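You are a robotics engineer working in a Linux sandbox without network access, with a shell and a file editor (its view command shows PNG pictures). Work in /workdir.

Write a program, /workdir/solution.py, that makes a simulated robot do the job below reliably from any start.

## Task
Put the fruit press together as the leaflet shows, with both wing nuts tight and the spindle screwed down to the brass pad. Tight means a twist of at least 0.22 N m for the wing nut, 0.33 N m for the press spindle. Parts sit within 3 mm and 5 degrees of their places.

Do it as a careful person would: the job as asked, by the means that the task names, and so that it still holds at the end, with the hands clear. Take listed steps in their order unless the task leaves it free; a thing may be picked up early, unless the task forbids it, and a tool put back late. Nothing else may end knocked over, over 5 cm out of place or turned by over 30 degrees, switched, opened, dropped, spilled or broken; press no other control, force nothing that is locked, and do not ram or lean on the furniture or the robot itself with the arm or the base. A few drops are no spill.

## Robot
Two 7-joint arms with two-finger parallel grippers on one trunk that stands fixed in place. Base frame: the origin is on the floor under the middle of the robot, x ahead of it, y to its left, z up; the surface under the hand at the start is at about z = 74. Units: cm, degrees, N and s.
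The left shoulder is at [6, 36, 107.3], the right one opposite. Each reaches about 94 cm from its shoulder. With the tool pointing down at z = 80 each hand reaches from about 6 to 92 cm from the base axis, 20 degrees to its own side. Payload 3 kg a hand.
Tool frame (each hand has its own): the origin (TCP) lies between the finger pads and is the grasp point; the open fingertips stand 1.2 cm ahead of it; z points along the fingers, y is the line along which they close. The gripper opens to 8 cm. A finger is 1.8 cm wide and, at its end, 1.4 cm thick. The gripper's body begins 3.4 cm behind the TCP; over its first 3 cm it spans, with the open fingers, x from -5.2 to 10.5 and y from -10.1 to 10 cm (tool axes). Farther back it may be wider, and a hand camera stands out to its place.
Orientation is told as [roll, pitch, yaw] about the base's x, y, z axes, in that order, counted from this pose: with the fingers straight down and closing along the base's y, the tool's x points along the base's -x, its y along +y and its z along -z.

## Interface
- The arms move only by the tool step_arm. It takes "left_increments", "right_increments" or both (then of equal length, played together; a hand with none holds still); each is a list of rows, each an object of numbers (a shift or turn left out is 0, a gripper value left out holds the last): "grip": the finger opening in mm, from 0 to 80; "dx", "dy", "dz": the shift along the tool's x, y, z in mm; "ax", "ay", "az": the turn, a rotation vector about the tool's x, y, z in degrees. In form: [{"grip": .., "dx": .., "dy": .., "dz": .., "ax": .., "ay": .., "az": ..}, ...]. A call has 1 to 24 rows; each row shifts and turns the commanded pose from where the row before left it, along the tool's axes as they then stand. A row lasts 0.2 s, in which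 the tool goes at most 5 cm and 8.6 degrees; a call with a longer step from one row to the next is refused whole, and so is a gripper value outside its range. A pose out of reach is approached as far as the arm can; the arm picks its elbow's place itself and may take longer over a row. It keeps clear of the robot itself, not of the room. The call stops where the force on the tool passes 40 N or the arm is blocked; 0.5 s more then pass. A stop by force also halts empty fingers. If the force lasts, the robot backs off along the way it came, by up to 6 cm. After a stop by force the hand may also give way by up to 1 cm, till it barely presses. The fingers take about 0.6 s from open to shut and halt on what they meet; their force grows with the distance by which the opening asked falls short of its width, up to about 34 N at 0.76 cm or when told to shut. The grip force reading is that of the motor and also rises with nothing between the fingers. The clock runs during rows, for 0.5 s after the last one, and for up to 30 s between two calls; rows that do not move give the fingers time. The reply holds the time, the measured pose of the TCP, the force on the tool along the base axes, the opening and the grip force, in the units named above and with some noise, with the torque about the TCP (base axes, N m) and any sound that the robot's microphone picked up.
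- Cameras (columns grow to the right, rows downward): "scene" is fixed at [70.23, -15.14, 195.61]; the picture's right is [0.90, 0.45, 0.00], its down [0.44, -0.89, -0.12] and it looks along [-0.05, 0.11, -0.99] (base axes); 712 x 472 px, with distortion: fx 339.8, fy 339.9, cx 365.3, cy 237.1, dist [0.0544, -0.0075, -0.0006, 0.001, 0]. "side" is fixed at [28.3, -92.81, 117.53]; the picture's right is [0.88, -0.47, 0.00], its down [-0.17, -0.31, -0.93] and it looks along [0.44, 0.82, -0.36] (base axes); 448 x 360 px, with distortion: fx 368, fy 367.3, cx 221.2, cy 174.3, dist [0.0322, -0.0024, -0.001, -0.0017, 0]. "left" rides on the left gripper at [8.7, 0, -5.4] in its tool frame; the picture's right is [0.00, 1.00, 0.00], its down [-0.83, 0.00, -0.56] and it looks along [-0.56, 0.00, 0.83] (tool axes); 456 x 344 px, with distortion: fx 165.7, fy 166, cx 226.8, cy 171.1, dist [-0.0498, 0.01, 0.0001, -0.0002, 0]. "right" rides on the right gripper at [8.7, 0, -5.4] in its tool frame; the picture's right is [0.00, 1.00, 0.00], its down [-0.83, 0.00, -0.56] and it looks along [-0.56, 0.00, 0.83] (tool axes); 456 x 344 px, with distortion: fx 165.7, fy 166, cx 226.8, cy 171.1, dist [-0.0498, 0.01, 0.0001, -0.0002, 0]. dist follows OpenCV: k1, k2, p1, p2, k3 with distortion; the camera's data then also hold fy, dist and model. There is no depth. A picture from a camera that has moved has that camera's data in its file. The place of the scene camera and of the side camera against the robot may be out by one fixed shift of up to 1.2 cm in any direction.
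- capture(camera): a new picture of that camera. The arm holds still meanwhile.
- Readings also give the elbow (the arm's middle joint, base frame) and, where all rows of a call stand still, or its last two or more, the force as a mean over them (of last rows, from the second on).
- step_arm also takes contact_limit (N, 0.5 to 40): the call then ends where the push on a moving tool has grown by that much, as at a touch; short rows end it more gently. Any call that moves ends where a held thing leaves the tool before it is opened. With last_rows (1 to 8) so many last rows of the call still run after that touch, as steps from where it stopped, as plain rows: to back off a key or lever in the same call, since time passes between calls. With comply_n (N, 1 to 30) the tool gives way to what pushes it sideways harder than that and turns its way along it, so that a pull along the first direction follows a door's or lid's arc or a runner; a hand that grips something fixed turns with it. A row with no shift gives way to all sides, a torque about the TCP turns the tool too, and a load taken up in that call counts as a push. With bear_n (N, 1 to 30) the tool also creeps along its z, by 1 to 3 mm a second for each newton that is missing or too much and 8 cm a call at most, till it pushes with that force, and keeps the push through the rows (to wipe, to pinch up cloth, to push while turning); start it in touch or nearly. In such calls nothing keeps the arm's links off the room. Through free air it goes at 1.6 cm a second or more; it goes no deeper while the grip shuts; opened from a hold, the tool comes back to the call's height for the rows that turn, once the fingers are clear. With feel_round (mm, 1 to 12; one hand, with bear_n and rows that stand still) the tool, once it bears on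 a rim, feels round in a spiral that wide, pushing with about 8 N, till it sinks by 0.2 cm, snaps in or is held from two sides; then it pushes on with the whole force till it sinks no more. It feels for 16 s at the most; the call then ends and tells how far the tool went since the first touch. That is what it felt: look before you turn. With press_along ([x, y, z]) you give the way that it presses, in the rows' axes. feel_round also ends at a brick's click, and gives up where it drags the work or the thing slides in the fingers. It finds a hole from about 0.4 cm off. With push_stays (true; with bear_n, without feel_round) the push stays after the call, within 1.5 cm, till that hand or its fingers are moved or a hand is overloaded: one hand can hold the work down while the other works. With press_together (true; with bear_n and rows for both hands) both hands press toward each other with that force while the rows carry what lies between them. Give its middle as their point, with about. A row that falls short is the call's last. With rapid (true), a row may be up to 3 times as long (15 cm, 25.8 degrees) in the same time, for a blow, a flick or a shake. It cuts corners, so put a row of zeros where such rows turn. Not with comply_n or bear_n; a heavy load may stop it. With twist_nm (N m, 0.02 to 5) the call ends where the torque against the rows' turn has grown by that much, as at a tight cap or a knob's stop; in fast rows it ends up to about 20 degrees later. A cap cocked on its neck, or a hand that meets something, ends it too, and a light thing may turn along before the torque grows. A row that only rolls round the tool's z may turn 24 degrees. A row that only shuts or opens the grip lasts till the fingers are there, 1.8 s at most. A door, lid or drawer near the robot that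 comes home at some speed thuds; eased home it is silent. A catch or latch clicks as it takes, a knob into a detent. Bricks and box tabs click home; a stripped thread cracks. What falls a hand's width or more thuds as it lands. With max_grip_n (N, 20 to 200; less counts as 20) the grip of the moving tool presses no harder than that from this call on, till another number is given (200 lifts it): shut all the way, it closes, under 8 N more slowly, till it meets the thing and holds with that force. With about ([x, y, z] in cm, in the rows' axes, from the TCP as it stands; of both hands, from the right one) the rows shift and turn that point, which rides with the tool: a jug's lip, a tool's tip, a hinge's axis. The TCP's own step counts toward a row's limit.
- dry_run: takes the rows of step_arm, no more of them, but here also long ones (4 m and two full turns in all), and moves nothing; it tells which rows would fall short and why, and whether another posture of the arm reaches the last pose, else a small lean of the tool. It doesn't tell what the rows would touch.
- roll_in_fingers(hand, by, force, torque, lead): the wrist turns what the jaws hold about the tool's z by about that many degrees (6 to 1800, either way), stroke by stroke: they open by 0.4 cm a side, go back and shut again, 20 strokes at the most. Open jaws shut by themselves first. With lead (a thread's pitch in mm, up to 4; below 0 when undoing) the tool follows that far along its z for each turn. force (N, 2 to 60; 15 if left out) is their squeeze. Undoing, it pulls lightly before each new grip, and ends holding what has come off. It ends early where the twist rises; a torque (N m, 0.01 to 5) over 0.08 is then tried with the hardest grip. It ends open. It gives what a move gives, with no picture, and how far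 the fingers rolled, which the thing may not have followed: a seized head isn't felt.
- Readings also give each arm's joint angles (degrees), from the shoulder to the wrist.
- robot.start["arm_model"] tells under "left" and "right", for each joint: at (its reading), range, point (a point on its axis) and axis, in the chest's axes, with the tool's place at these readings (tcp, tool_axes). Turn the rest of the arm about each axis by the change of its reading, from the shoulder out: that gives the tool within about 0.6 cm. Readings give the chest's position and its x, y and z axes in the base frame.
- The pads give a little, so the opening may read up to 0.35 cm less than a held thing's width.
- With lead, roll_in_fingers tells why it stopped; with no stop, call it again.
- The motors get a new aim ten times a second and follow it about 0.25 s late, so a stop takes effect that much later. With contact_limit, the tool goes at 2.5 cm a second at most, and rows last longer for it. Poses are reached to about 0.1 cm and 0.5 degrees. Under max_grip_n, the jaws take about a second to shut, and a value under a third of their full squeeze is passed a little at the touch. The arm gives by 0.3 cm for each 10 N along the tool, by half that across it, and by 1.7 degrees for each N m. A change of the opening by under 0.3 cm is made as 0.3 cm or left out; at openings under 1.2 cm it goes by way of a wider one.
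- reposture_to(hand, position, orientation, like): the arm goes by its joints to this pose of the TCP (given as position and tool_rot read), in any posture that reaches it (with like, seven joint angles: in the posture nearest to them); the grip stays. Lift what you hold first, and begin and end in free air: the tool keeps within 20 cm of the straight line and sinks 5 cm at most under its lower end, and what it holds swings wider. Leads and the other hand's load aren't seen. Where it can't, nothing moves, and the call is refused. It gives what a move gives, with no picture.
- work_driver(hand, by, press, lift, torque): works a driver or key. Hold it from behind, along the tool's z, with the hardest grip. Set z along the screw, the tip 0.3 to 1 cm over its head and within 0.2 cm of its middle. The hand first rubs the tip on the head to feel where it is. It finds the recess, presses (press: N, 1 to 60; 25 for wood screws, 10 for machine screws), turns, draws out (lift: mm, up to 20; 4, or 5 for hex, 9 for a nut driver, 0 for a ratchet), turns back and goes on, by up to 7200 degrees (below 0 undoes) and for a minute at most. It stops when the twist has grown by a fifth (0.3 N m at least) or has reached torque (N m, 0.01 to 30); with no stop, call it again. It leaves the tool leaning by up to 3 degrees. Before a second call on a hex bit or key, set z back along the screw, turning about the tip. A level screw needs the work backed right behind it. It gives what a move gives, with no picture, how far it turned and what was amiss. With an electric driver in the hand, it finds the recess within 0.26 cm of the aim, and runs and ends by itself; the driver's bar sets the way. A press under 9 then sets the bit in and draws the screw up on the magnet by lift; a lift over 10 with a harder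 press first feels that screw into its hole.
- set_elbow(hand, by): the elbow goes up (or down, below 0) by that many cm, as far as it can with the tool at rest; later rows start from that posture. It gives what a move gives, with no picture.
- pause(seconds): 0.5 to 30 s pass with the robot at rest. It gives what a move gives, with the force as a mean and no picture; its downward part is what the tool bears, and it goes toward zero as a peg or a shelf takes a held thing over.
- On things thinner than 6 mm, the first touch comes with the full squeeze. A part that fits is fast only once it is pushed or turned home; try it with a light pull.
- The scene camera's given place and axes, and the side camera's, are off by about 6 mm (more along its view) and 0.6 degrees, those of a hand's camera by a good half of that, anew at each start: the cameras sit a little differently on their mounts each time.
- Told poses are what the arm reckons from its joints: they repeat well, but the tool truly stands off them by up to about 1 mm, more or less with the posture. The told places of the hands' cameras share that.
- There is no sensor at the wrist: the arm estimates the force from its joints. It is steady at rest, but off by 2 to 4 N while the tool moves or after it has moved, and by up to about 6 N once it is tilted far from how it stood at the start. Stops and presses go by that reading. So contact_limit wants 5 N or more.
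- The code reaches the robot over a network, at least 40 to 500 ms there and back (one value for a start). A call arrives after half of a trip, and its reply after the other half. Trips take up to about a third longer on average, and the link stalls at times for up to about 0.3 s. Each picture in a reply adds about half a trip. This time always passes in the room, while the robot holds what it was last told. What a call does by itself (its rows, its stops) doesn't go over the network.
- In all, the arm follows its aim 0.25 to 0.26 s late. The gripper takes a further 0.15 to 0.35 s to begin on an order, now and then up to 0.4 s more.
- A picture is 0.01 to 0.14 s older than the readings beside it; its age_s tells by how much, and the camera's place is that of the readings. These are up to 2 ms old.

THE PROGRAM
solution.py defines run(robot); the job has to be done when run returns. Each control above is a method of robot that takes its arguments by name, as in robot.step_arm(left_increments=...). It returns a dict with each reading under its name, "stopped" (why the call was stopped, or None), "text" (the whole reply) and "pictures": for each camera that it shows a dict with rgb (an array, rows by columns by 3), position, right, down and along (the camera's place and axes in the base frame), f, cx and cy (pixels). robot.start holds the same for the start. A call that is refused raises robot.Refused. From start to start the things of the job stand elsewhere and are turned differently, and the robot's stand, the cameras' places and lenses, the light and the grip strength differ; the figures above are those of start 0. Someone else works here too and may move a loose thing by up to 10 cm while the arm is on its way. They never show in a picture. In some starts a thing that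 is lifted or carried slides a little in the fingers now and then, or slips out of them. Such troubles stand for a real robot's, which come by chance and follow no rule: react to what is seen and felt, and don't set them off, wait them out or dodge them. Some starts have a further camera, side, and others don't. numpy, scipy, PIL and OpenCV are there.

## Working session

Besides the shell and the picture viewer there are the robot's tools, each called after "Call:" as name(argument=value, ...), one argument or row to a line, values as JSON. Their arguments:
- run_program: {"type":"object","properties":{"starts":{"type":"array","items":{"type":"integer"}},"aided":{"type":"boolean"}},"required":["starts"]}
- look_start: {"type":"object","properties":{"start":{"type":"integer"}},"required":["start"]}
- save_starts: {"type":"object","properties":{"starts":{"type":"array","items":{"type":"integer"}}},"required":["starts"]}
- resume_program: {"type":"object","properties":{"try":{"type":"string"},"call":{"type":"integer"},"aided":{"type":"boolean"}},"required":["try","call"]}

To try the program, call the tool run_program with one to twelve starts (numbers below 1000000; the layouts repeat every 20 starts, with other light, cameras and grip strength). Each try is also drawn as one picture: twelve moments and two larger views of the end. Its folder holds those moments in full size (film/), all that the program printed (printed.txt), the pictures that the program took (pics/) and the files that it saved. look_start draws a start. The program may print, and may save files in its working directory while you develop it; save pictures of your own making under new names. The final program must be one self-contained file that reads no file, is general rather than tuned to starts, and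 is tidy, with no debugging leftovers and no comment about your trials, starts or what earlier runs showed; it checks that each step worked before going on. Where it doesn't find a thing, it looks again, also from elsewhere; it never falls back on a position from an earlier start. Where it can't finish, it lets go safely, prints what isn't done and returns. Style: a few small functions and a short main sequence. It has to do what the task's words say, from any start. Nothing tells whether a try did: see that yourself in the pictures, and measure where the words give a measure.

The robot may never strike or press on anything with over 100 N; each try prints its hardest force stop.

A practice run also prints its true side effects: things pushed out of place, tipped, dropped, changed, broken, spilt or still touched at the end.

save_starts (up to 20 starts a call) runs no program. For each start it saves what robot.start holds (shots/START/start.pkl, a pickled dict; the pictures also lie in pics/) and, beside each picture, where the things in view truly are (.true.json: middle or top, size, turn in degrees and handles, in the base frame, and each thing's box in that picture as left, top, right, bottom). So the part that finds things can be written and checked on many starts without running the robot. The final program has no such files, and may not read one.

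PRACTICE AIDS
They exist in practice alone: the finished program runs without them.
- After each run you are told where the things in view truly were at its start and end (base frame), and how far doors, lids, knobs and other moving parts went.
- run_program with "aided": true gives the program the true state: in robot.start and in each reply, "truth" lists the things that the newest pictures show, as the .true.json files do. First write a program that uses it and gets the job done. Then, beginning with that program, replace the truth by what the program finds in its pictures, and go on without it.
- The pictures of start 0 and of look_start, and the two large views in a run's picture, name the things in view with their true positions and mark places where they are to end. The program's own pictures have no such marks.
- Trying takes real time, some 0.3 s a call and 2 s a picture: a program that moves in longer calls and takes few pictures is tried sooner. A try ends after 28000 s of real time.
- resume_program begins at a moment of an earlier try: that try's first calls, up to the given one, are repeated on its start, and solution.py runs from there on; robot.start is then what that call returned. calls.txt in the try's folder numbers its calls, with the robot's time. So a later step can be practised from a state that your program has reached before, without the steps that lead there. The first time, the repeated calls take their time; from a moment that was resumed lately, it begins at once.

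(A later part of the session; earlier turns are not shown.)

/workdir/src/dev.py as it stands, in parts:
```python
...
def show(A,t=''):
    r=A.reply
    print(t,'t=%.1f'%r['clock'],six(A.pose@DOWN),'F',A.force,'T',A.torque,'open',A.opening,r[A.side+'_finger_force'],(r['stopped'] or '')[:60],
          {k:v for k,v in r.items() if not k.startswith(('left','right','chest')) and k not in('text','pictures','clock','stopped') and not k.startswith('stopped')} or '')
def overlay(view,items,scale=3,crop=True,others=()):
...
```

Call:
run_program(
  starts=[1,21,24,25,27,28,30,31],
  aided=true,
)

```text
start 1: the program ran to its end; ended at 262 s after 164 calls; force stops 0; side effects: none; picture: runs/027_start1/film.png
truly, at the start (base frame, cm): press pan middle [67.0, 1.5, 82.9], turned -99.0 degrees; socket ring middle [75.5, 44.3, 75.0], turned 30.0 degrees; oak stave middle [47.6, 44.4, 79.6], turned -91.0 degrees; oak stave middle [47.5, 39.8, 79.6], turned -91.0 degrees; oak stave middle [47.4, 35.2, 79.6], turned -91.0 degrees; oak stave middle [47.3, 30.6, 79.6], turned -91.0 degrees; oak stave middle [47.1, 26.0, 79.6], turned -91.0 degrees; oak stave middle [47.0, 21.4, 79.6], turned -91.0 degrees; oak stave middle [53.6, 44.2, 79.6], turned -91.0 degrees; oak stave middle [53.5, 39.6, 79.6], turned -91.0 degrees; oak stave middle [53.4, 35.0, 79.6], turned -91.0 degrees; oak stave middle [53.3, 30.4, 79.6], turned -91.0 degrees; oak stave middle [53.1, 25.8, 79.6], turned -91.0 degrees; oak stave middle [53.0, 21.2, 79.6], turned -91.0 degrees; top hoop middle [77.5, -23.4, 74.7], turned -82.0 degrees; beech ram middle [73.9, -44.6, 79.4], turned 36.0 degrees
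truly, at the end (base frame, cm): press pan middle [67.0, 1.5, 82.9], turned -99.0 degrees; socket ring middle [75.5, 44.3, 75.0], turned 30.0 degrees; oak stave middle [47.6, 44.5, 79.6], turned -91.0 degrees; oak stave middle [47.5, 39.9, 79.6], turned -91.0 degrees; oak stave middle [47.3, 35.3, 79.6], turned -91.0 degrees; oak stave middle [49.8, 27.4, 77.1], turned -174.0 degrees; oak stave middle [45.7, 22.1, 77.1], turned 9.0 degrees; oak stave middle [69.4, 5.7, 77.5], turned -89.0 degrees; oak stave middle [53.6, 44.3, 79.6], turned -91.0 degrees; oak stave middle [53.4, 39.8, 79.6], turned -91.0 degrees; oak stave middle [53.3, 35.1, 79.6], turned -91.0 degrees; oak stave middle [61.4, 27.3, 74.5], turned -38.0 degrees; oak stave middle [53.2, 21.5, 77.8], turned 36.0 degrees; oak stave middle [50.6, 15.9, 76.1], turned 13.0 degrees; top hoop middle [77.5, -23.4, 74.7], turned -82.0 degrees; beech ram middle [73.9, -44.6, 79.4], turned 36.0 degrees
4  0.08] 0.98
9 t=196 [-0.51  0.09 -0.28 -0.13  1.82  0.08] 0.93
10 t=220 [-0.51  0.11 -0.25 -0.07  2.03  0.09] 0.95
11 t=243 [-0.34  0.13 -0.4  -0.02  1.23  0.13] 0.88
  STOP t=259.2 [ 47.63  44.7   84.2    0.4   -1.5  -90.9 ] F [1.1 0.  0.3] T [-0.15  0.27  0.1 ] open 0.94 28.7 stopped in row 4 (left hand): the force on the tool changed  {'truth': [{'name': 'press pan', 'centre': [67.0, 1.5, 82.9], 'size': [23.8, 26.1, 17.8], 'yaw': -99.0, 'tilt': 0, 'foot_top_z': [74.0, 91.8]}, {'name': 'socket ring', 'centre': [75.5, 44.3, 75.0], 'size': [21.2, 14.5, 2.0], 'yaw': 30.0, 'tilt': 0, 'foot_top_z': [74.0, 76.0]}, {'name': 'oak stave', 'centre': [47.6, 44.7, 79.6], 'size': [2.4, 1.0, 10.0], 'yaw': -91.0, 'tilt': 2, 'foot_top_z': [74.6, 84.7]}, {'name': 'oak stave', 'centre': [47.5, 39.9, 79.6], 'size': [2.4, 1.0, 10.0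], 'yaw': -91.0, 'tilt': 0, 'foot_top_z': [74.6, 84.6]}, {'name': 'oak stave', 'centre': [47.3, 35.3, 79.6], 'size': [2.4, 1.0, 10.0], 'yaw': -91.0, 'tilt': 0, 'foot_top_z': [74.6, 84.6]}, {'name': 'oak stave', 'centre': [49.8, 27.4, 77.1], 'size': [2.4, 1.0, 10.0], 'yaw': -174.0, 'tilt': 90, 'foot_top_z': [76.6, 77.6]}, {'name': 'oak stave', 'centre': [45.7, 22.1, 77.1], 'size': [2.4, 1.0, 10.0], 'yaw': 9.0, 'tilt': 90, 'foot_top_z': [76.6, 77.6]}, {'name': 'oak stave', 'centre': [69.4, 5.7, 77.5], 'size': [2.4, 1.0, 10.0], 'yaw': -89.0, 'tilt': 90, 'foot_top_z': [77.0, 78.0]}, {'name': 'oak stave', 'centre': [53.6, 44.3, 79.6], 'size': [2.4, 1.0, 10.0], 'yaw': -91.0, 'tilt': 0, 'foot_top_z': [74.6, 84.6]}, {'name': 'oak stave', 'centre': [53.4, 39.8, 79.6], 'size': [2.4, 1.0, 10.0], 'yaw': -91.0, 'tilt': 0, 'foot_top_z': [74.6, 84.6]}, {'name': 'oak stave', 'centre': [53.3, 35.1, 79.6], 'size': [2.4, 1.0, 10.0], 'yaw': -91.0, 'tilt': 0, 'foot_top_z': [74.6, 84.6]}, {'name': 'oak stave', 'centre': [61.4, 27.3, 74.5], 'size': [2.4, 1.0, 10.0], 'yaw': -38.0, 'tilt': 90, 'foot_top_z': [74.0, 75.0]}, {'name': 'oak stave', 'centre': [53.2, 21.5, 77.8], 'size': [2.4, 1.0, 10.0], 'yaw': 35.0, 'tilt': 90, 'foot_top_z': [76.6, 79.0]}, {'name': 'oak stave', 'centre': [50.6, 15.9, 76.1], 'size': [2.4, 1.0, 10.0], 'yaw': 13.0, 'tilt': 108, 'foot_top_z': [73.9, 78.2]}, {'name': 'top hoop', 'centre': [77.5, -23.4, 74.7], 'size': [14.2, 14.2, 1.5], 'yaw': -82.0, 'tilt': 0, 'foot_top_z': [74.0, 75.5]}, {'name': 'beech ram', 'centre': [73.9, -44.6, 79.4], 'size': [9.7, 9.7, 10.8], 'yaw': 36.0, 'tilt': 0, 'foot_top_z': [74.0, 84.8]}]}
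  stuck 0.4463715449107042

start 21: the program ran to its end; ended at 307 s after 168 calls; force stops 0; side effects: none; picture: runs/027_start21/film.png
truly, at the start (base frame, cm): press pan middle [67.0, 1.5, 82.9], turned -99.0 degrees; socket ring middle [75.5, 44.3, 75.0], turned 30.0 degrees; oak stave middle [47.6, 44.3, 79.6], turned -91.0 degrees; oak stave middle [47.5, 39.7, 79.6], turned -91.0 degrees; oak stave middle [47.4, 35.1, 79.6], turned -91.0 degrees; oak stave middle [47.3, 30.5, 79.6], turned -91.0 degrees; oak stave middle [47.2, 25.9, 79.6], turned -91.0 degrees; oak stave middle [47.0, 21.3, 79.6], turned -91.0 degrees; oak stave middle [53.6, 44.2, 79.6], turned -91.0 degrees; oak stave middle [53.5, 39.6, 79.6], turned -91.0 degrees; oak stave middle [53.4, 35.0, 79.6], turned -91.0 degrees; oak stave middle [53.3, 30.4, 79.6], turned -91.0 degrees; oak stave middle [53.2, 25.8, 79.6], turned -91.0 degrees; oak stave middle [53.0, 21.2, 79.6], turned -91.0 degrees; top hoop middle [77.5, -23.4, 74.7], turned -82.0 degrees; beech ram middle [73.9, -44.6, 79.4], turned 36.0 degrees
truly, at the end (base frame, cm): press pan middle [67.0, 1.5, 82.9], turned -99.0 degrees; socket ring middle [75.5, 44.3, 75.0], turned 30.0 degrees; oak stave middle [47.6, 44.3, 79.6], turned -91.0 degrees; oak stave middle [47.6, 39.7, 79.6], turned -91.0 degrees; oak stave middle [47.3, 35.1, 79.6], turned -91.0 degrees; oak stave middle [47.3, 30.5, 79.6], turned -91.0 degrees; oak stave middle [47.2, 25.9, 79.6], turned -91.0 degrees; oak stave middle [47.0, 21.3, 79.6], turned -91.0 degrees; oak stave middle [53.7, 44.2, 79.6], turned -91.0 degrees; oak stave middle [53.5, 39.5, 79.6], turned -91.0 degrees; oak stave middle [53.4, 34.9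, 79.6], turned -91.0 degrees; oak stave middle [53.3, 30.4, 79.6], turned -91.0 degrees; oak stave middle [53.2, 25.7, 79.6], turned -91.0 degrees; oak stave middle [53.1, 21.1, 79.6], turned -91.0 degrees; top hoop middle [77.5, -23.4, 74.7], turned -82.0 degrees; beech ram middle [73.9, -44.6, 79.4], turned 36.0 degrees
tilt': 0, 'foot_top_z': [74.0, 84.8]}]}
  stuck 0.29453263664369445
10 t=260 [-0.48 -0.12 -0.21 -0.14  3.39 -0.1 ] 0.91
11 t=286 [-0.31 -0.15 -0.32 -0.12  2.93 -0.12] 0.81
  STOP t=303.9 [ 47.79  44.61  84.25  -0.2   -3.   -91.3 ] F [2.2 1.8 1.4] T [-0.14  0.17 -0.02] open 0.96 22.5 stopped in row 4 (left hand): the force on the tool changed  {'truth': [{'name': 'press pan', 'centre': [67.0, 1.5, 82.9], 'size': [23.8, 26.1, 17.8], 'yaw': -99.0, 'tilt': 0, 'foot_top_z': [74.0, 91.8]}, {'name': 'socket ring', 'centre': [75.5, 44.3, 75.0], 'size': [21.2, 14.5, 2.0], 'yaw': 30.0, 'tilt': 0, 'foot_top_z': [74.0, 76.0]}, {'name': 'oak stave', 'centre': [47.7, 44.5, 79.6], 'size': [2.4, 1.0, 10.0], 'yaw': -91.0, 'tilt': 3, 'foot_top_z': [74.6, 84.7]}, {'name': 'oak stave', 'centre': [47.6, 39.7, 79.6], 'size': [2.4, 1.0, 10.0], 'yaw': -91.0, 'tilt': 0, 'foot_top_z': [74.6, 84.6]}, {'name': 'oak stave', 'centre': [47.3, 35.1, 79.6], 'size': [2.4, 1.0, 10.0], 'yaw': -91.0, 'tilt': 0, 'foot_top_z': [74.6, 84.6]}, {'name': 'oak stave', 'centre': [47.3, 30.5, 79.6], 'size': [2.4, 1.0, 10.0], 'yaw': -91.0, 'tilt': 0, 'foot_top_z': [74.6, 84.6]}, {'name': 'oak stave', 'centre': [47.2, 25.9, 79.6], 'size': [2.4, 1.0, 10.0], 'yaw': -91.0, 'tilt': 0, 'foot_top_z': [74.6, 84.6]}, {'name': 'oak stave', 'centre': [47.0, 21.3, 79.6], 'size': [2.4, 1.0, 10.0], 'yaw': -91.0, 'tilt': 0, 'foot_top_z': [74.6, 84.6]}, {'name': 'oak stave', 'centre': [53.7, 44.2, 79.6], 'size': [2.4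, 1.0, 10.0], 'yaw': -91.0, 'tilt': 0, 'foot_top_z': [74.6, 84.6]}, {'name': 'oak stave', 'centre': [53.5, 39.5, 79.6], 'size': [2.4, 1.0, 10.0], 'yaw': -91.0, 'tilt': 0, 'foot_top_z': [74.6, 84.6]}, {'name': 'oak stave', 'centre': [53.4, 34.9, 79.6], 'size': [2.4, 1.0, 10.0], 'yaw': -91.0, 'tilt': 0, 'foot_top_z': [74.6, 84.6]}, {'name': 'oak stave', 'centre': [53.3, 30.4, 79.6], 'size': [2.4, 1.0, 10.0], 'yaw': -91.0, 'tilt': 0, 'foot_top_z': [74.6, 84.6]}, {'name': 'oak stave', 'centre': [53.2, 25.7, 79.6], 'size': [2.4, 1.0, 10.0], 'yaw': -91.0, 'tilt': 0, 'foot_top_z': [74.6, 84.6]}, {'name': 'oak stave', 'centre': [53.1, 21.1, 79.6], 'size': [2.4, 1.0, 10.0], 'yaw': -91.0, 'tilt': 0, 'foot_top_z': [74.6, 84.6]}, {'name': 'top hoop', 'centre': [77.5, -23.4, 74.7], 'size': [14.2, 14.2, 1.5], 'yaw': -82.0, 'tilt': 0, 'foot_top_z': [74.0, 75.5]}, {'name': 'beech ram', 'centre': [73.9, -44.6, 79.4], 'size': [9.7, 9.7, 10.8], 'yaw': 36.0, 'tilt': 0, 'foot_top_z': [74.0, 84.8]}]}
  stuck 0.3733872352911476

start 24: the program ran to its end; ended at 258 s after 168 calls; force stops 0; side effects: none; picture: runs/027_start24/film.png
truly, at the start (base frame, cm): press pan middle [61.8, 1.8, 82.9], turned -94.0 degrees; socket ring middle [65.1, 43.1, 75.0], turned -11.0 degrees; oak stave middle [37.4, 43.1, 79.6], turned -89.0 degrees; oak stave middle [37.5, 38.5, 79.6], turned -89.0 degrees; oak stave middle [37.5, 33.9, 79.6], turned -89.0 degrees; oak stave middle [37.6, 29.3, 79.6], turned -89.0 degrees; oak stave middle [37.7, 24.7, 79.6], turned -89.0 degrees; oak stave middle [37.8, 20.1, 79.6], turned -89.0 degrees; oak stave middle [43.4, 43.2, 79.6], turned -89.0 degrees; oak stave middle [43.5, 38.6, 79.6], turned -89.0 degrees; oak stave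 middle [43.5, 34.0, 79.6], turned -89.0 degrees; oak stave middle [43.6, 29.4, 79.6], turned -89.0 degrees; oak stave middle [43.7, 24.8, 79.6], turned -89.0 degrees; oak stave middle [43.8, 20.2, 79.6], turned -89.0 degrees; top hoop middle [67.3, -22.2, 74.7], turned 162.0 degrees; beech ram middle [63.9, -38.5, 79.4], turned -177.0 degrees
truly, at the end (base frame, cm): press pan middle [61.8, 1.8, 82.9], turned -94.0 degrees; socket ring middle [65.1, 43.1, 75.0], turned -11.0 degrees; oak stave middle [37.4, 43.1, 79.6], turned -89.0 degrees; oak stave middle [37.4, 39.0, 79.7], turned -89.0 degrees; oak stave middle [37.5, 35.5, 80.6], turned -89.0 degrees; oak stave middle [37.6, 29.4, 79.6], turned -89.0 degrees; oak stave middle [37.6, 24.8, 79.6], turned -89.0 degrees; oak stave middle [40.3, 23.5, 77.1], turned -26.0 degrees; oak stave middle [43.4, 48.0, 76.9], turned 91.0 degrees; oak stave middle [40.3, 43.3, 77.1], turned 168.0 degrees; oak stave middle [43.6, 34.1, 79.6], turned -89.0 degrees; oak stave middle [43.7, 29.5, 79.6], turned -89.0 degrees; oak stave middle [43.7, 24.8, 79.6], turned -86.0 degrees; oak stave middle [43.8, 20.2, 79.6], turned -89.0 degrees; top hoop middle [67.3, -22.2, 74.7], turned 162.0 degrees; beech ram middle [63.9, -38.5, 79.4], turned -177.0 degrees
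 'foot_top_z': [74.0, 84.8]}]}
  stuck 2.2316199339475133
10 t=218 [-0.25 -0.03  0.51  0.12  2.63 -0.03] 0.92
11 t=241 [-0.23 -0.02 -0.47  0.28  4.41 -0.04] 0.74
  STOP t=255.5 [ 43.31  43.39  86.27   0.6   -4.3  -89.1 ] F [-3.1  0.8  3.3] T [-0.01 -0.17 -0.06] open 0.96 37.4 stopped in row 2 (left hand): the force on the tool changed  {'truth': [{'name': 'press pan', 'centre': [61.8, 1.8, 82.9], 'size': [23.8, 26.1, 17.8], 'yaw': -94.0, 'tilt': 0, 'foot_top_z': [74.0, 91.8]}, {'name': 'socket ring', 'centre': [65.1, 43.1, 75.0], 'size': [21.2, 14.5, 2.0], 'yaw': -11.0, 'tilt': 0, 'foot_top_z': [74.0, 76.0]}, {'name': 'oak stave', 'centre': [37.4, 43.1, 79.6], 'size': [2.4, 1.0, 10.0], 'yaw': -89.0, 'tilt': 0, 'foot_top_z': [74.6, 84.6]}, {'name': 'oak stave', 'centre': [37.4, 39.0, 79.7], 'size': [2.4, 1.0, 10.0], 'yaw': -89.0, 'tilt': 6, 'foot_top_z': [74.6, 84.8]}, {'name': 'oak stave', 'centre': [37.5, 35.5, 80.6], 'size': [2.4, 1.0, 10.0], 'yaw': -89.0, 'tilt': 21, 'foot_top_z': [75.5, 85.7]}, {'name': 'oak stave', 'centre': [37.6, 29.4, 79.6], 'size': [2.4, 1.0, 10.0], 'yaw': -89.0, 'tilt': 0, 'foot_top_z': [74.6, 84.6]}, {'name': 'oak stave', 'centre': [37.6, 24.8, 79.6], 'size': [2.4, 1.0, 10.0], 'yaw': -89.0, 'tilt': 0, 'foot_top_z': [74.6, 84.6]}, {'name': 'oak stave', 'centre': [40.3, 23.5, 77.1], 'size': [2.4, 1.0, 10.0], 'yaw': -26.0, 'tilt': 90, 'foot_top_z': [76.6, 77.6]}, {'name': 'oak stave', 'centre': [43.3, 43.5, 81.4], 'size': [2.4, 1.0, 10.0], 'yaw': -89.0, 'tilt': 11, 'foot_top_z': [76.2, 86.5]}, {'name': 'oak stave', 'centre': [43.4, 40.1, 82.8], 'size': [2.4, 1.0, 10.0], 'yaw': -89.0, 'tilt': 25, 'foot_top_z': [77.8, 87.8]}, {'name': 'oak stave', 'centre': [43.6, 34.1, 79.6], 'size': [2.4, 1.0, 10.0], 'yaw': -89.0, 'tilt': 0, 'foot_top_z': [74.6,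 84.6]}, {'name': 'oak stave', 'centre': [43.7, 29.5, 79.6], 'size': [2.4, 1.0, 10.0], 'yaw': -89.0, 'tilt': 0, 'foot_top_z': [74.6, 84.6]}, {'name': 'oak stave', 'centre': [43.7, 24.8, 79.6], 'size': [2.4, 1.0, 10.0], 'yaw': -86.0, 'tilt': 0, 'foot_top_z': [74.6, 84.6]}, {'name': 'oak stave', 'centre': [43.8, 20.2, 79.6], 'size': [2.4, 1.0, 10.0], 'yaw': -89.0, 'tilt': 0, 'foot_top_z': [74.6, 84.6]}, {'name': 'top hoop', 'centre': [67.3, -22.2, 74.7], 'size': [14.2, 14.2, 1.5], 'yaw': 162.0, 'tilt': 0, 'foot_top_z': [74.0, 75.5]}, {'name': 'beech ram', 'centre': [63.9, -38.5, 79.4], 'size': [9.7, 9.7, 10.8], 'yaw': -177.0, 'tilt': 0, 'foot_top_z': [74.0, 84.8]}]}
  stuck 2.4899880400772503

start 25: the program ran to its end; ended at 251 s after 168 calls; force stops 0; side effects: none; picture: runs/027_start25/film.png
truly, at the start (base frame, cm): press pan middle [62.2, -5.1, 82.9], turned -89.0 degrees; socket ring middle [73.1, 16.5, 75.0], turned 1.0 degrees; oak stave middle [49.0, 40.2, 79.6], turned -86.0 degrees; oak stave middle [49.3, 35.7, 79.6], turned -86.0 degrees; oak stave middle [49.5, 31.1, 79.6], turned -86.0 degrees; oak stave middle [49.8, 26.5, 79.6], turned -86.0 degrees; oak stave middle [50.1, 21.9, 79.6], turned -86.0 degrees; oak stave middle [50.4, 17.3, 79.6], turned -86.0 degrees; oak stave middle [54.9, 40.6, 79.6], turned -86.0 degrees; oak stave middle [55.2, 36.0, 79.6], turned -86.0 degrees; oak stave middle [55.5, 31.5, 79.6], turned -86.0 degrees; oak stave middle [55.8, 26.9, 79.6], turned -86.0 degrees; oak stave middle [56.1, 22.3, 79.6], turned -86.0 degrees; oak stave middle [56.4, 17.7, 79.6], turned -86.0 degrees; top hoop middle [78.0, -27.7, 74.7], turned -79.0 degrees; beech ram middle [71.6, -43.8, 79.4],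 turned -92.0 degrees
truly, at the end (base frame, cm): press pan middle [62.2, -5.1, 82.9], turned -89.0 degrees; socket ring middle [73.1, 16.5, 75.0], turned 1.0 degrees; oak stave middle [49.0, 40.3, 79.6], turned -86.0 degrees; oak stave middle [49.4, 35.7, 79.6], turned -86.0 degrees; oak stave middle [49.7, 31.1, 79.6], turned -86.0 degrees; oak stave middle [49.9, 26.5, 79.6], turned -86.0 degrees; oak stave middle [50.2, 22.0, 79.6], turned -86.0 degrees; oak stave middle [50.5, 17.4, 79.6], turned -86.0 degrees; oak stave middle [55.0, 40.7, 79.6], turned -86.0 degrees; oak stave middle [55.3, 36.1, 79.6], turned -86.0 degrees; oak stave middle [55.6, 31.5, 79.6], turned -86.0 degrees; oak stave middle [55.9, 26.9, 79.6], turned -86.0 degrees; oak stave middle [56.2, 22.3, 79.6], turned -86.0 degrees; oak stave middle [56.5, 17.7, 79.6], turned -86.0 degrees; top hoop middle [78.0, -27.7, 74.7], turned -79.0 degrees; beech ram middle [71.6, -43.8, 79.4], turned -92.0 degrees
12 staves
0 t=7 [-0.05 -0.12  0.24 -0.1  -0.05 -0.1 ] 1.0
1 t=26 [-0.01 -0.09  0.23 -0.18 -0.14 -0.08] 1.0
2 t=45 [-0.06 -0.11  0.21 -0.34 -0.05 -0.09] 0.99
3 t=66 [ 0.07 -0.06  0.19  0.2  -0.58 -0.05] 1.0
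4 t=85 [ 0.04 -0.11  0.21 -0.07 -0.67 -0.09] 1.0
5 t=106 [-0.03 -0.09  0.22 -0.03 -0.29 -0.07] 0.97
6 t=126 [ 0.01 -0.06  0.21 -0.02 -0.37 -0.04] 0.97
7 t=147 [-0.06 -0.03  0.19  0.3  -0.05 -0.03] 0.99
8 t=168 [-0.1  -0.07  0.21  0.34  0.3  -0.06] 0.94
9 t=190 [ 0.02 -0.06  0.25 -0.06  0.05 -0.05] 0.92
10 t=212 [ 0.04 -0.03  0.24  0.31 -0.21 -0.02] 0.97
11 t=234 [-0.02 -0.07  0.25 -0.08  0.02 -0.06] 0.97

start 27: the program ran to its end; ended at 313 s after 167 calls; force stops 0; side effects: none; picture: runs/027_start27/film.png
truly, at the start (base frame, cm): press pan middle [57.5, 6.1, 82.9], turned 84.0 degrees; socket ring middle [60.8, 36.4, 75.0], turned 32.0 degrees; oak stave middle [38.2, 49.6, 79.6], turned -94.0 degrees; oak stave middle [37.8, 45.0, 79.6], turned -94.0 degrees; oak stave middle [37.5, 40.4, 79.6], turned -94.0 degrees; oak stave middle [37.2, 35.8, 79.6], turned -94.0 degrees; oak stave middle [36.9, 31.2, 79.6], turned -94.0 degrees; oak stave middle [36.5, 26.6, 79.6], turned -94.0 degrees; oak stave middle [44.2, 49.1, 79.6], turned -94.0 degrees; oak stave middle [43.8, 44.6, 79.6], turned -94.0 degrees; oak stave middle [43.5, 40.0, 79.6], turned -94.0 degrees; oak stave middle [43.2, 35.4, 79.6], turned -94.0 degrees; oak stave middle [42.8, 30.8, 79.6], turned -94.0 degrees; oak stave middle [42.5, 26.2, 79.6], turned -94.0 degrees; top hoop middle [62.0, -17.0, 74.7], turned -90.0 degrees; beech ram middle [74.0, -40.9, 79.4], turned 91.0 degrees
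truly, at the end (base frame, cm): press pan middle [57.5, 6.1, 82.9], turned 84.0 degrees; socket ring middle [60.8, 36.4, 75.0], turned 32.0 degrees; oak stave middle [38.2, 49.5, 79.6], turned -94.0 degrees; oak stave middle [37.8, 45.0, 79.6], turned -94.0 degrees; oak stave middle [37.4, 40.3, 79.6], turned -94.0 degrees; oak stave middle [37.1, 35.8, 79.6], turned -94.0 degrees; oak stave middle [36.8, 31.2, 79.6], turned -94.0 degrees; oak stave middle [36.4, 26.6, 79.6], turned -94.0 degrees; oak stave middle [43.7, 49.1, 79.6], turned -94.0 degrees; oak stave middle [43.7, 44.5, 79.6], turned -94.0 degrees; oak stave middle [47.5, 18.0, 77.1], turned 11.0 degrees; oak stave middle [43.1, 35.3, 79.6], turned -94.0 degrees; oak stave middle [42.9, 30.8, 79.6], turned -95.0 degrees; oak stave middle [42.5, 26.1, 79.6], turned -94.0 degrees; top hoop middle [62.0, -17.0, 74.7], turned -90.0 degrees; beech ram middle [74.0, -40.9, 79.4], turned 91.0 degrees
.9, 79.4], 'size': [9.7, 9.7, 10.8], 'yaw': 91.0, 'tilt': 0, 'foot_top_z': [74.0, 84.8]}]}
  stuck 2.4096522820122885
11 t=293 [ 0.24 -0.23 -0.62 -0.46 -0.35 -0.19] 0.86
  STOP t=309.9 [ 38.38  49.34  85.98  -0.4    0.5  -94.1 ] F [-0.4  0.7  2.2] T [-0.18  0.05 -0.1 ] open 0.95 25.9 stopped in row 2 (left hand): the force on the tool changed  {'truth': [{'name': 'press pan', 'centre': [57.5, 6.1, 82.9], 'size': [23.8, 26.1, 17.8], 'yaw': 84.0, 'tilt': 0, 'foot_top_z': [74.0, 91.8]}, {'name': 'socket ring', 'centre': [60.8, 36.4, 75.0], 'size': [21.2, 14.5, 2.0], 'yaw': 32.0, 'tilt': 0, 'foot_top_z': [74.0, 76.0]}, {'name': 'oak stave', 'centre': [38.2, 49.4, 81.4], 'size': [2.4, 1.0, 10.0], 'yaw': -94.0, 'tilt': 1, 'foot_top_z': [76.4, 86.4]}, {'name': 'oak stave', 'centre': [37.8, 45.0, 79.6], 'size': [2.4, 1.0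, 10.0], 'yaw': -94.0, 'tilt': 0, 'foot_top_z': [74.6, 84.6]}, {'name': 'oak stave', 'centre': [37.4, 40.3, 79.6], 'size': [2.4, 1.0, 10.0], 'yaw': -94.0, 'tilt': 0, 'foot_top_z': [74.6, 84.6]}, {'name': 'oak stave', 'centre': [37.1, 35.8, 79.6], 'size': [2.4, 1.0, 10.0], 'yaw': -94.0, 'tilt': 0, 'foot_top_z': [74.6, 84.6]}, {'name': 'oak stave', 'centre': [36.8, 31.2, 79.6], 'size': [2.4, 1.0, 10.0], 'yaw': -94.0, 'tilt': 0, 'foot_top_z': [74.6, 84.6]}, {'name': 'oak stave', 'centre': [36.4, 26.6, 79.6], 'size': [2.4, 1.0, 10.0], 'yaw': -94.0, 'tilt': 0, 'foot_top_z': [74.6, 84.6]}, {'name': 'oak stave', 'centre': [43.7, 49.1, 79.6], 'size': [2.4, 1.0, 10.0], 'yaw': -94.0, 'tilt': 6, 'foot_top_z': [74.6, 84.6]}, {'name': 'oak stave', 'centre': [43.7, 44.5, 79.6], 'size': [2.4, 1.0, 10.0], 'yaw': -94.0, 'tilt': 0, 'foot_top_z': [74.6, 84.6]}, {'name': 'oak stave', 'centre': [47.5, 18.0, 77.1], 'size': [2.4, 1.0, 10.0], 'yaw': 11.0, 'tilt': 119, 'foot_top_z': [73.9, 80.2]}, {'name': 'oak stave', 'centre': [43.1, 35.3, 79.6], 'size': [2.4, 1.0, 10.0], 'yaw': -94.0, 'tilt': 0, 'foot_top_z': [74.6, 84.6]}, {'name': 'oak stave', 'centre': [42.9, 30.8, 79.6], 'size': [2.4, 1.0, 10.0], 'yaw': -95.0, 'tilt': 0, 'foot_top_z': [74.6, 84.6]}, {'name': 'oak stave', 'centre': [42.5, 26.1, 79.6], 'size': [2.4, 1.0, 10.0], 'yaw': -94.0, 'tilt': 0, 'foot_top_z': [74.6, 84.6]}, {'name': 'top hoop', 'centre': [62.0, -17.0, 74.7], 'size': [14.2, 14.2, 1.5], 'yaw': -90.0, 'tilt': 0, 'foot_top_z': [74.0, 75.5]}, {'name': 'beech ram', 'centre': [74.0, -40.9, 79.4], 'size': [9.7, 9.7, 10.8], 'yaw': 91.0, 'tilt': 0, 'foot_top_z': [74.0, 84.8]}]}
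  stuck 2.396260764156267

start 28: the program ran to its end; ended at 224 s after 148 calls; force stops 1, the hardest at 74 N; side effects: press stave6 on the floor; picture: runs/027_start28/film.png
truly, at the start (base frame, cm): press pan middle [60.5, -4.8, 82.9], turned -90.0 degrees; socket ring middle [71.8, 19.3, 75.0], turned -172.0 degrees; oak stave middle [49.7, 34.5, 79.6], turned -91.0 degrees; oak stave middle [49.6, 29.9, 79.6], turned -91.0 degrees; oak stave middle [49.5, 25.3, 79.6], turned -91.0 degrees; oak stave middle [49.5, 20.7, 79.6], turned -91.0 degrees; oak stave middle [49.4, 16.1, 79.6], turned -91.0 degrees; oak stave middle [49.3, 11.5, 79.6], turned -91.0 degrees; oak stave middle [55.7, 34.4, 79.6], turned -91.0 degrees; oak stave middle [55.6, 29.8, 79.6], turned -91.0 degrees; oak stave middle [55.5, 25.2, 79.6], turned -91.0 degrees; oak stave middle [55.5, 20.6, 79.6], turned -91.0 degrees; oak stave middle [55.4, 16.0, 79.6], turned -91.0 degrees; oak stave middle [55.3, 11.4, 79.6], turned -91.0 degrees; top hoop middle [78.2, -37.3, 74.7], turned 1.0 degrees; beech ram middle [78.1, -54.8, 79.4], turned -71.0 degrees
truly, at the end (base frame, cm): press pan middle [60.5, -4.8, 82.9], turned -90.0 degrees; socket ring middle [71.8, 19.3, 75.0], turned -172.0 degrees; oak stave middle [50.0, 34.5, 79.6], turned -90.0 degrees; oak stave middle [49.9, 29.9, 79.6], turned -91.0 degrees; oak stave middle [49.8, 25.3, 79.6], turned -91.0 degrees; oak stave middle [60.2, 20.7, 76.2], turned 115.0 degrees; oak stave middle [49.8, 16.0, 79.6], turned -90.0 degrees; oak stave middle [76.2, 29.3, 0.5], turned 153.0 degrees; oak stave middle [54.0, 35.7, 80.6], turned -98.0 degrees; oak stave middle [56.0, 29.8, 79.6], turned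 -91.0 degrees; oak stave middle [55.9, 25.2, 79.6], turned -91.0 degrees; oak stave middle [51.0, 22.0, 77.1], turned -108.0 degrees; oak stave middle [56.2, 16.2, 79.6], turned -90.0 degrees; oak stave middle [55.0, 14.0, 79.7], turned -102.0 degrees; top hoop middle [78.2, -37.3, 74.7], turned 1.0 degrees; beech ram middle [78.1, -54.8, 79.4], turned -71.0 degrees
 0.05 -0.2 ] open 1.4 3.2 stopped in row 4 (left hand): the force on the tool passed i {'stops so far': '1, the hardest at 74 N', 'truth': [{'name': 'press pan', 'centre': [60.5, -4.8, 82.9], 'size': [23.8, 26.1, 17.8], 'yaw': -90.0, 'tilt': 0, 'foot_top_z': [74.0, 91.8]}, {'name': 'socket ring', 'centre': [71.8, 19.3, 75.0], 'size': [21.2, 14.5, 2.0], 'yaw': -172.0, 'tilt': 0, 'foot_top_z': [74.0, 76.0]}, {'name': 'oak stave', 'centre': [49.9, 34.5, 79.7], 'size': [2.4, 1.0, 10.0], 'yaw': -91.0, 'tilt': 1, 'foot_top_z': [74.7, 84.7]}, {'name': 'oak stave', 'centre': [49.8, 29.9, 79.6], 'size': [2.4, 1.0, 10.0], 'yaw': -91.0, 'tilt': 0, 'foot_top_z': [74.6, 84.6]}, {'name': 'oak stave', 'centre': [49.8, 25.3, 79.6], 'size': [2.4, 1.0, 10.0], 'yaw': -91.0, 'tilt': 0, 'foot_top_z': [74.6, 84.6]}, {'name': 'oak stave', 'centre': [60.2, 20.7, 76.2], 'size': [2.4, 1.0, 10.0], 'yaw': 115.0, 'tilt': 109, 'foot_top_z': [73.9, 78.5]}, {'name': 'oak stave', 'centre': [49.8, 16.0, 79.6], 'size': [2.4, 1.0, 10.0], 'yaw': -90.0, 'tilt': 0, 'foot_top_z': [74.6, 84.6]}, {'name': 'oak stave', 'centre': [76.2, 29.3, 0.5], 'size': [2.4, 1.0, 10.0], 'yaw': 153.0, 'tilt': 90, 'foot_top_z': [0.0, 1.0]}, {'name': 'oak stave', 'centre': [54.0, 35.7, 80.6], 'size': [2.4, 1.0, 10.0], 'yaw': -98.0, 'tilt': 30, 'foot_top_z': [75.8, 85.5]}, {'name': 'oak stave', 'centre': [56.0, 29.8, 79.6], 'size': [2.4, 1.0, 10.0], 'yaw': -91.0, 'tilt':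 0, 'foot_top_z': [74.6, 84.6]}, {'name': 'oak stave', 'centre': [55.9, 25.2, 79.6], 'size': [2.4, 1.0, 10.0], 'yaw': -91.0, 'tilt': 0, 'foot_top_z': [74.6, 84.6]}, {'name': 'oak stave', 'centre': [51.0, 22.0, 77.1], 'size': [2.4, 1.0, 10.0], 'yaw': -108.0, 'tilt': 90, 'foot_top_z': [76.6, 77.6]}, {'name': 'oak stave', 'centre': [56.2, 16.2, 79.6], 'size': [2.4, 1.0, 10.0], 'yaw': -90.0, 'tilt': 7, 'foot_top_z': [74.6, 84.7]}, {'name': 'oak stave', 'centre': [55.0, 14.0, 79.7], 'size': [2.4, 1.0, 10.0], 'yaw': -102.0, 'tilt': 46, 'foot_top_z': [75.3, 84.1]}, {'name': 'top hoop', 'centre': [78.2, -37.3, 74.7], 'size': [14.2, 14.2, 1.5], 'yaw': 1.0, 'tilt': 0, 'foot_top_z': [74.0, 75.5]}, {'name': 'beech ram', 'centre': [78.1, -54.8, 79.4], 'size': [9.7, 9.7, 10.8], 'yaw': -71.0, 'tilt': 0, 'foot_top_z': [74.0, 84.8]}]}
11 the left hand did not arrive (stopped in row 4 (left hand): the force on the tool passed its limit at 74 N (the readings are from after the stop); the commanded pose is now the measured one) lift after 1.3 s [49.77 34.51 85.69] None

start 30: the program ran to its end; ended at 248 s after 168 calls; force stops 0; side effects: none; picture: runs/027_start30/film.png
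truly, at the start (base frame, cm): press pan middle [60.3, -5.0, 82.9], turned -91.0 degrees; socket ring middle [67.6, 21.1, 75.0], turned 101.0 degrees; oak stave middle [47.4, 41.5, 79.6], turned -88.0 degrees; oak stave middle [47.6, 36.9, 79.6], turned -88.0 degrees; oak stave middle [47.8, 32.3, 79.6], turned -88.0 degrees; oak stave middle [48.0, 27.7, 79.6], turned -88.0 degrees; oak stave middle [48.1, 23.1, 79.6], turned -88.0 degrees; oak stave middle [48.3, 18.5, 79.6], turned -88.0 degrees; oak stave middle [53.4, 41.7, 79.6], turned -88.0 degrees; oak stave middle [53.6, 37.1, 79.6], turned -88.0 degrees; oak stave middle [53.8, 32.5, 79.6], turned -88.0 degrees; oak stave middle [54.0, 27.9, 79.6], turned -88.0 degrees; oak stave middle [54.1, 23.3, 79.6], turned -88.0 degrees; oak stave middle [54.3, 18.7, 79.6], turned -88.0 degrees; top hoop middle [71.5, -29.7, 74.7], turned 168.0 degrees; beech ram middle [66.5, -55.5, 79.4], turned 170.0 degrees
truly, at the end (base frame, cm): press pan middle [60.3, -5.0, 82.9], turned -91.0 degrees; socket ring middle [67.6, 21.1, 75.0], turned 101.0 degrees; oak stave middle [41.5, 47.2, 74.5], turned -8.0 degrees; oak stave middle [47.7, 37.2, 79.7], turned -88.0 degrees; oak stave middle [47.8, 33.8, 80.6], turned -88.0 degrees; oak stave middle [48.0, 28.1, 79.7], turned -88.0 degrees; oak stave middle [47.9, 24.6, 80.6], turned -88.0 degrees; oak stave middle [50.8, 22.1, 77.1], turned -6.0 degrees; oak stave middle [53.5, 47.9, 76.7], turned 92.0 degrees; oak stave middle [53.7, 37.6, 79.7], turned -88.0 degrees; oak stave middle [53.8, 34.1, 80.6], turned -88.0 degrees; oak stave middle [53.9, 27.9, 79.6], turned -88.0 degrees; oak stave middle [54.1, 23.3, 79.6], turned -88.0 degrees; oak stave middle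 [54.4, 18.8, 79.6], turned -88.0 degrees; top hoop middle [71.5, -29.7, 74.7], turned 168.0 degrees; beech ram middle [66.5, -55.5, 79.4], turned 170.0 degrees
], 'size': [9.7, 9.7, 10.8], 'yaw': 170.0, 'tilt': 0, 'foot_top_z': [74.0, 84.8]}]}
  stuck 2.2776496371827903
11 t=232 [ 0.29 -0.15 -0.3  -0.18  0.77 -0.12] 0.86
  STOP t=245.7 [ 53.55  41.53  86.12  -0.2   -0.7  -88.  ] F [ 0.2 -0.5 -1.3] T [-0.11  0.08  0.18] open 0.95 32.4 stopped in row 2 (left hand): the force on the tool changed  {'truth': [{'name': 'press pan', 'centre': [60.3, -5.0, 82.9], 'size': [23.8, 26.1, 17.8], 'yaw': -91.0, 'tilt': 0, 'foot_top_z': [74.0, 91.8]}, {'name': 'socket ring', 'centre': [67.6, 21.1, 75.0], 'size': [21.2, 14.5, 2.0], 'yaw': 101.0, 'tilt': 0, 'foot_top_z': [74.0, 76.0]}, {'name': 'oak stave', 'centre': [41.5, 47.2, 74.5], 'size': [2.4, 1.0, 10.0], 'yaw': -8.0, 'tilt': 90, 'foot_top_z': [74.0, 75.0]}, {'name': 'oak stave', 'centre': [47.7, 37.2, 79.7], 'size': [2.4, 1.0, 10.0], 'yaw': -88.0, 'tilt': 6, 'foot_top_z': [74.6, 84.8]}, {'name': 'oak stave', 'centre': [47.8, 33.8, 80.6], 'size': [2.4, 1.0, 10.0], 'yaw': -88.0, 'tilt': 20, 'foot_top_z': [75.5, 85.7]}, {'name': 'oak stave', 'centre': [48.0, 28.1, 79.7], 'size': [2.4, 1.0, 10.0], 'yaw': -88.0, 'tilt': 6, 'foot_top_z': [74.6, 84.8]}, {'name': 'oak stave', 'centre': [47.9, 24.6, 80.6], 'size': [2.4, 1.0, 10.0], 'yaw': -88.0, 'tilt': 21, 'foot_top_z': [75.5, 85.7]}, {'name': 'oak stave', 'centre': [50.8, 22.1, 77.1], 'size': [2.4, 1.0, 10.0], 'yaw': -6.0, 'tilt': 90, 'foot_top_z': [76.6, 77.6]}, {'name': 'oak stave', 'centre': [53.5, 41.4, 81.6], 'size': [2.4, 1.0, 10.0], 'yaw': -88.0, 'tilt': 2, 'foot_top_z': [76.6, 86.6]}, {'name': 'oak stave', 'centre': [53.7, 37.6, 79.7], 'size': [2.4, 1.0, 10.0], 'yaw': -88.0, 'tilt':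 7, 'foot_top_z': [74.6, 84.8]}, {'name': 'oak stave', 'centre': [53.8, 34.1, 80.6], 'size': [2.4, 1.0, 10.0], 'yaw': -88.0, 'tilt': 21, 'foot_top_z': [75.5, 85.7]}, {'name': 'oak stave', 'centre': [53.9, 27.9, 79.6], 'size': [2.4, 1.0, 10.0], 'yaw': -88.0, 'tilt': 0, 'foot_top_z': [74.6, 84.6]}, {'name': 'oak stave', 'centre': [54.1, 23.3, 79.6], 'size': [2.4, 1.0, 10.0], 'yaw': -88.0, 'tilt': 0, 'foot_top_z': [74.6, 84.6]}, {'name': 'oak stave', 'centre': [54.4, 18.8, 79.6], 'size': [2.4, 1.0, 10.0], 'yaw': -88.0, 'tilt': 0, 'foot_top_z': [74.6, 84.6]}, {'name': 'top hoop', 'centre': [71.5, -29.7, 74.7], 'size': [14.2, 14.2, 1.5], 'yaw': 168.0, 'tilt': 0, 'foot_top_z': [74.0, 75.5]}, {'name': 'beech ram', 'centre': [66.5, -55.5, 79.4], 'size': [9.7, 9.7, 10.8], 'yaw': 170.0, 'tilt': 0, 'foot_top_z': [74.0, 84.8]}]}
  stuck 2.2685441949464575

start 31: the program ran to its end; ended at 254 s after 168 calls; force stops 0; side effects: none; picture: runs/027_start31/film.png
truly, at the start (base frame, cm): press pan middle [59.8, -4.1, 82.9], turned 95.0 degrees; socket ring middle [65.0, 30.0, 75.0], turned 177.0 degrees; oak stave middle [44.4, 38.0, 79.6], turned -90.0 degrees; oak stave middle [44.4, 33.4, 79.6], turned -90.0 degrees; oak stave middle [44.4, 28.8, 79.6], turned -90.0 degrees; oak stave middle [44.5, 24.2, 79.6], turned -90.0 degrees; oak stave middle [44.5, 19.6, 79.6], turned -90.0 degrees; oak stave middle [44.5, 15.0, 79.6], turned -90.0 degrees; oak stave middle [50.4, 38.0, 79.6], turned -90.0 degrees; oak stave middle [50.4, 33.4, 79.6], turned -90.0 degrees; oak stave middle [50.4, 28.8, 79.6], turned -90.0 degrees; oak stave middle [50.5, 24.2, 79.6], turned -90.0 degrees; oak stave middle [50.5, 19.6, 79.6], turned -90.0 degrees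; oak stave middle [50.5, 15.0, 79.6], turned -90.0 degrees; top hoop middle [67.0, -27.0, 74.7], turned -90.0 degrees; beech ram middle [65.0, -41.4, 79.4], turned -99.0 degrees
truly, at the end (base frame, cm): press pan middle [59.8, -4.1, 82.9], turned 95.0 degrees; socket ring middle [65.0, 30.0, 75.0], turned 177.0 degrees; oak stave middle [44.2, 38.1, 79.6], turned -90.0 degrees; oak stave middle [44.2, 33.5, 79.6], turned -90.0 degrees; oak stave middle [44.2, 28.8, 79.6], turned -89.0 degrees; oak stave middle [44.2, 24.3, 79.6], turned -90.0 degrees; oak stave middle [44.3, 19.8, 79.6], turned -90.0 degrees; oak stave middle [44.3, 15.1, 79.6], turned -90.0 degrees; oak stave middle [50.2, 38.2, 79.6], turned -90.0 degrees; oak stave middle [50.2, 33.4, 79.6], turned -90.0 degrees; oak stave middle [50.2, 28.9, 79.6], turned -89.0 degrees; oak stave middle [50.2, 24.3, 79.6], turned -90.0 degrees; oak stave middle [50.3, 19.6, 79.6], turned -89.0 degrees; oak stave middle [50.3, 15.2, 79.6], turned -90.0 degrees; top hoop middle [67.0, -27.0, 74.7], turned -90.0 degrees; beech ram middle [65.0, -41.4, 79.4], turned -99.0 degrees
12 staves
0 t=7 [-0.03  0.18  0.02 -0.25 -0.05  0.1 ] 0.91
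1 t=27 [-0.13  0.22  0.09  0.17  0.15  0.18] 0.97
2 t=47 [-0.13  0.16  0.08  0.17 -0.07  0.14] 0.96
3 t=67 [ 0.11  0.24  0.01  0.18 -0.49  0.18] 0.86
4 t=86 [-0.31  0.2   0.18  0.04  1.14  0.16] 0.94
5 t=107 [-0.04  0.23  0.11  0.37  0.14  0.15] 0.89
6 t=128 [ 0.06  0.26  0.02  0.24 -0.33  0.23] 0.91
7 t=149 [-0.07  0.21  0.05  0.13  0.13  0.18] 0.99
8 t=170 [-0.09  0.2   0.07  0.21  0.1   0.18] 0.95
9 t=192 [-0.1   0.12  0.1  -0.06  0.62  0.09] 0.92
10 t=214 [-0.13  0.17  0.11  0.31  0.56  0.14] 0.99
11 t=237 [-0.27  0.16  0.19 -0.01  1.25  0.13] 0.98
```

```bash
cd /workdir && sed -i "s/not in('text','pictures','clock','stopped')/not in('text','pictures','clock','stopped','truth')/" src/dev.py; for s in 1 21 24 27 28 30; do echo "== $s"; grep -v "STOP\|staves" runs/027_start$s/printed.txt | sed 's/(stopped.*one)//; s/\(stuck ....\).*/\1/' | awk '/^[0-9]+ t=/{gsub(/[][]/,"");printf "%s:%s,%s,%s ",$1,$3,$5,$7;next}/stuck/{printf "st%s ",$2;next}{printf "\n%s\n",$0}' | cut -c1-300; echo; done
```

```text
== 1
0:-0.45,-0.08,0.07 st2.25 
1 DROP cross after 5.8 s [63.97  5.49 96.67] thud
2:-0.28,-0.11,-0.46 st2.09 3:-0.45,-0.33,0.66 st2.54 4:-0.45,-0.06,0.22 st2.05 5:-0.45,-0.29,0.5 st2.28 6:-0.51,-0.06,1.73 7:-0.54,-0.33,1.56 st0.36 8:-0.43,-0.05,0.54 9:-0.51,-0.28,1.82 10:-0.51,-0.25,2.03 11:-0.34,-0.4,1.23 st0.44 

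== 21
0:-0.32,-0.31,2.42 1:-0.55,-0.27,4.12 st0.38 2:-0.23,-0.4,1.8 st0.40 3:-0.28,-0.26,2.48 st0.30 4:-0.31,-0.27,2.37 5:-0.28,-0.39,2.49 st0.43 6:-0.47,-0.3,3.81 st0.35 7:-0.23,-0.4,2.64 st0.38 8:-0.56,-0.23,3.83 9:-0.49,-0.25,3.94 st0.29 10:-0.48,-0.21,3.39 11:-0.31,-0.32,2.93 st0.37 

== 24
0:-0.26,-0.06,4.34 st1.93 1:-0.1,0.44,1.16 2:0.1,-0.59,2.89 st2.32 3:-0.16,0.49,1.98 4:-0.07,-0.52,3.68 st2.26 5:-0.42,-0.,4.93 st1.91 6:-0.31,-0.47,5.54 st2.35 7:0.12,-0.62,2.78 st2.33 8:-0.26,-0.03,-1.16 st1.41 9:-0.06,-0.51,3.7 st2.23 10:-0.25,0.51,2.63 11:-0.23,-0.47,4.41 st2.48 

== 27
0:-0.35,-0.41,2.67 st0.41 1:0.27,-0.58,-0.62 st0.59 2:0.42,-0.69,-1.01 st0.67 3:0.43,-0.65,-1.25 st0.67 4:0.29,-0.62,-0.74 st0.61 5:0.44,-0.73,-1.21 st0.66 6:0.23,-0.27,-0.31 
6 DROP back after 10.7 s [52.22 16.45 96.72] thud
7:0.34,-0.65,-0.69 st0.66 8:0.23,-0.57,-0.31 st0.58 9:0.56,-0.72,-1.83 st0.72 10:-0.04,-0.46,1.6 st2.40 11:0.24,-0.62,-0.35 st2.39 

== 28
0:0.4,-0.1,-0.37 st2.09 1:0.24,-0.02,0.37 st2.01 
2 met
3:0.46,-0.13,-1.03 st2.15 4:0.32,0.17,-0.11 st2.07 
5 DROP cross after 4.7 s [52.48 12.6  96.65] None
6:0.4,-0.18,-0.87 st2.08 7:0.63,-0.28,-2.06 st2.17 8:0.4,-0.14,-0.69 st2.15 9:0.33,-0.08,-0.73 st1.99 10:0.26,0.17,0.07 st2.05 
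11 the left hand did not arrive  lift after 1.3 s [49.77 34.51 85.69] None

== 30
0:0.24,-0.29,0.83 st2.27 1:0.36,-0.33,0.46 st2.30 2:0.7,-0.35,-2.3 st2.30 3:1.21,-0.41,-5.18 st2.29 4:0.1,0.02,0.13 st0.92 5:0.07,0.13,0.08 st1.13 6:0.25,-0.31,0.81 st2.44 7:0.15,-0.29,1.04 st2.23 8:0.45,-0.01,-1.89 st0.55 9:0.02,0.05,0.59 10:0.23,-0.29,0.76 st2.27 11:0.29,-0.3,0.77 st2.26 
```

```bash
cd /workdir && python3 - <<'E'
import cv2,glob,numpy as np
im=[]
for s,k in ((1,1),(1,-1),(28,-1),(30,-1)):
    f=sorted(glob.glob(f'runs/027_start{s}/pics/*left.png'),key=lambda f:int(f.split('/')[-1].split('_')[0]))
    print(len(f));im.append(cv2.imread(f[k]))
im[2]=cv2.resize(cv2.imread('runs/027_start28/film.png')[600:,640:],(456,344),interpolation=cv2.INTER_AREA)
im[3]=cv2.resize(cv2.imread('runs/027_start30/film.png')[600:,640:],(456,344),interpolation=cv2.INTER_AREA)
cv2.imwrite('tmp/o.png',np.vstack([np.hstack(im[:2]),np.hstack(im[2:])]))
E
```

```text
13
13
12
13
```

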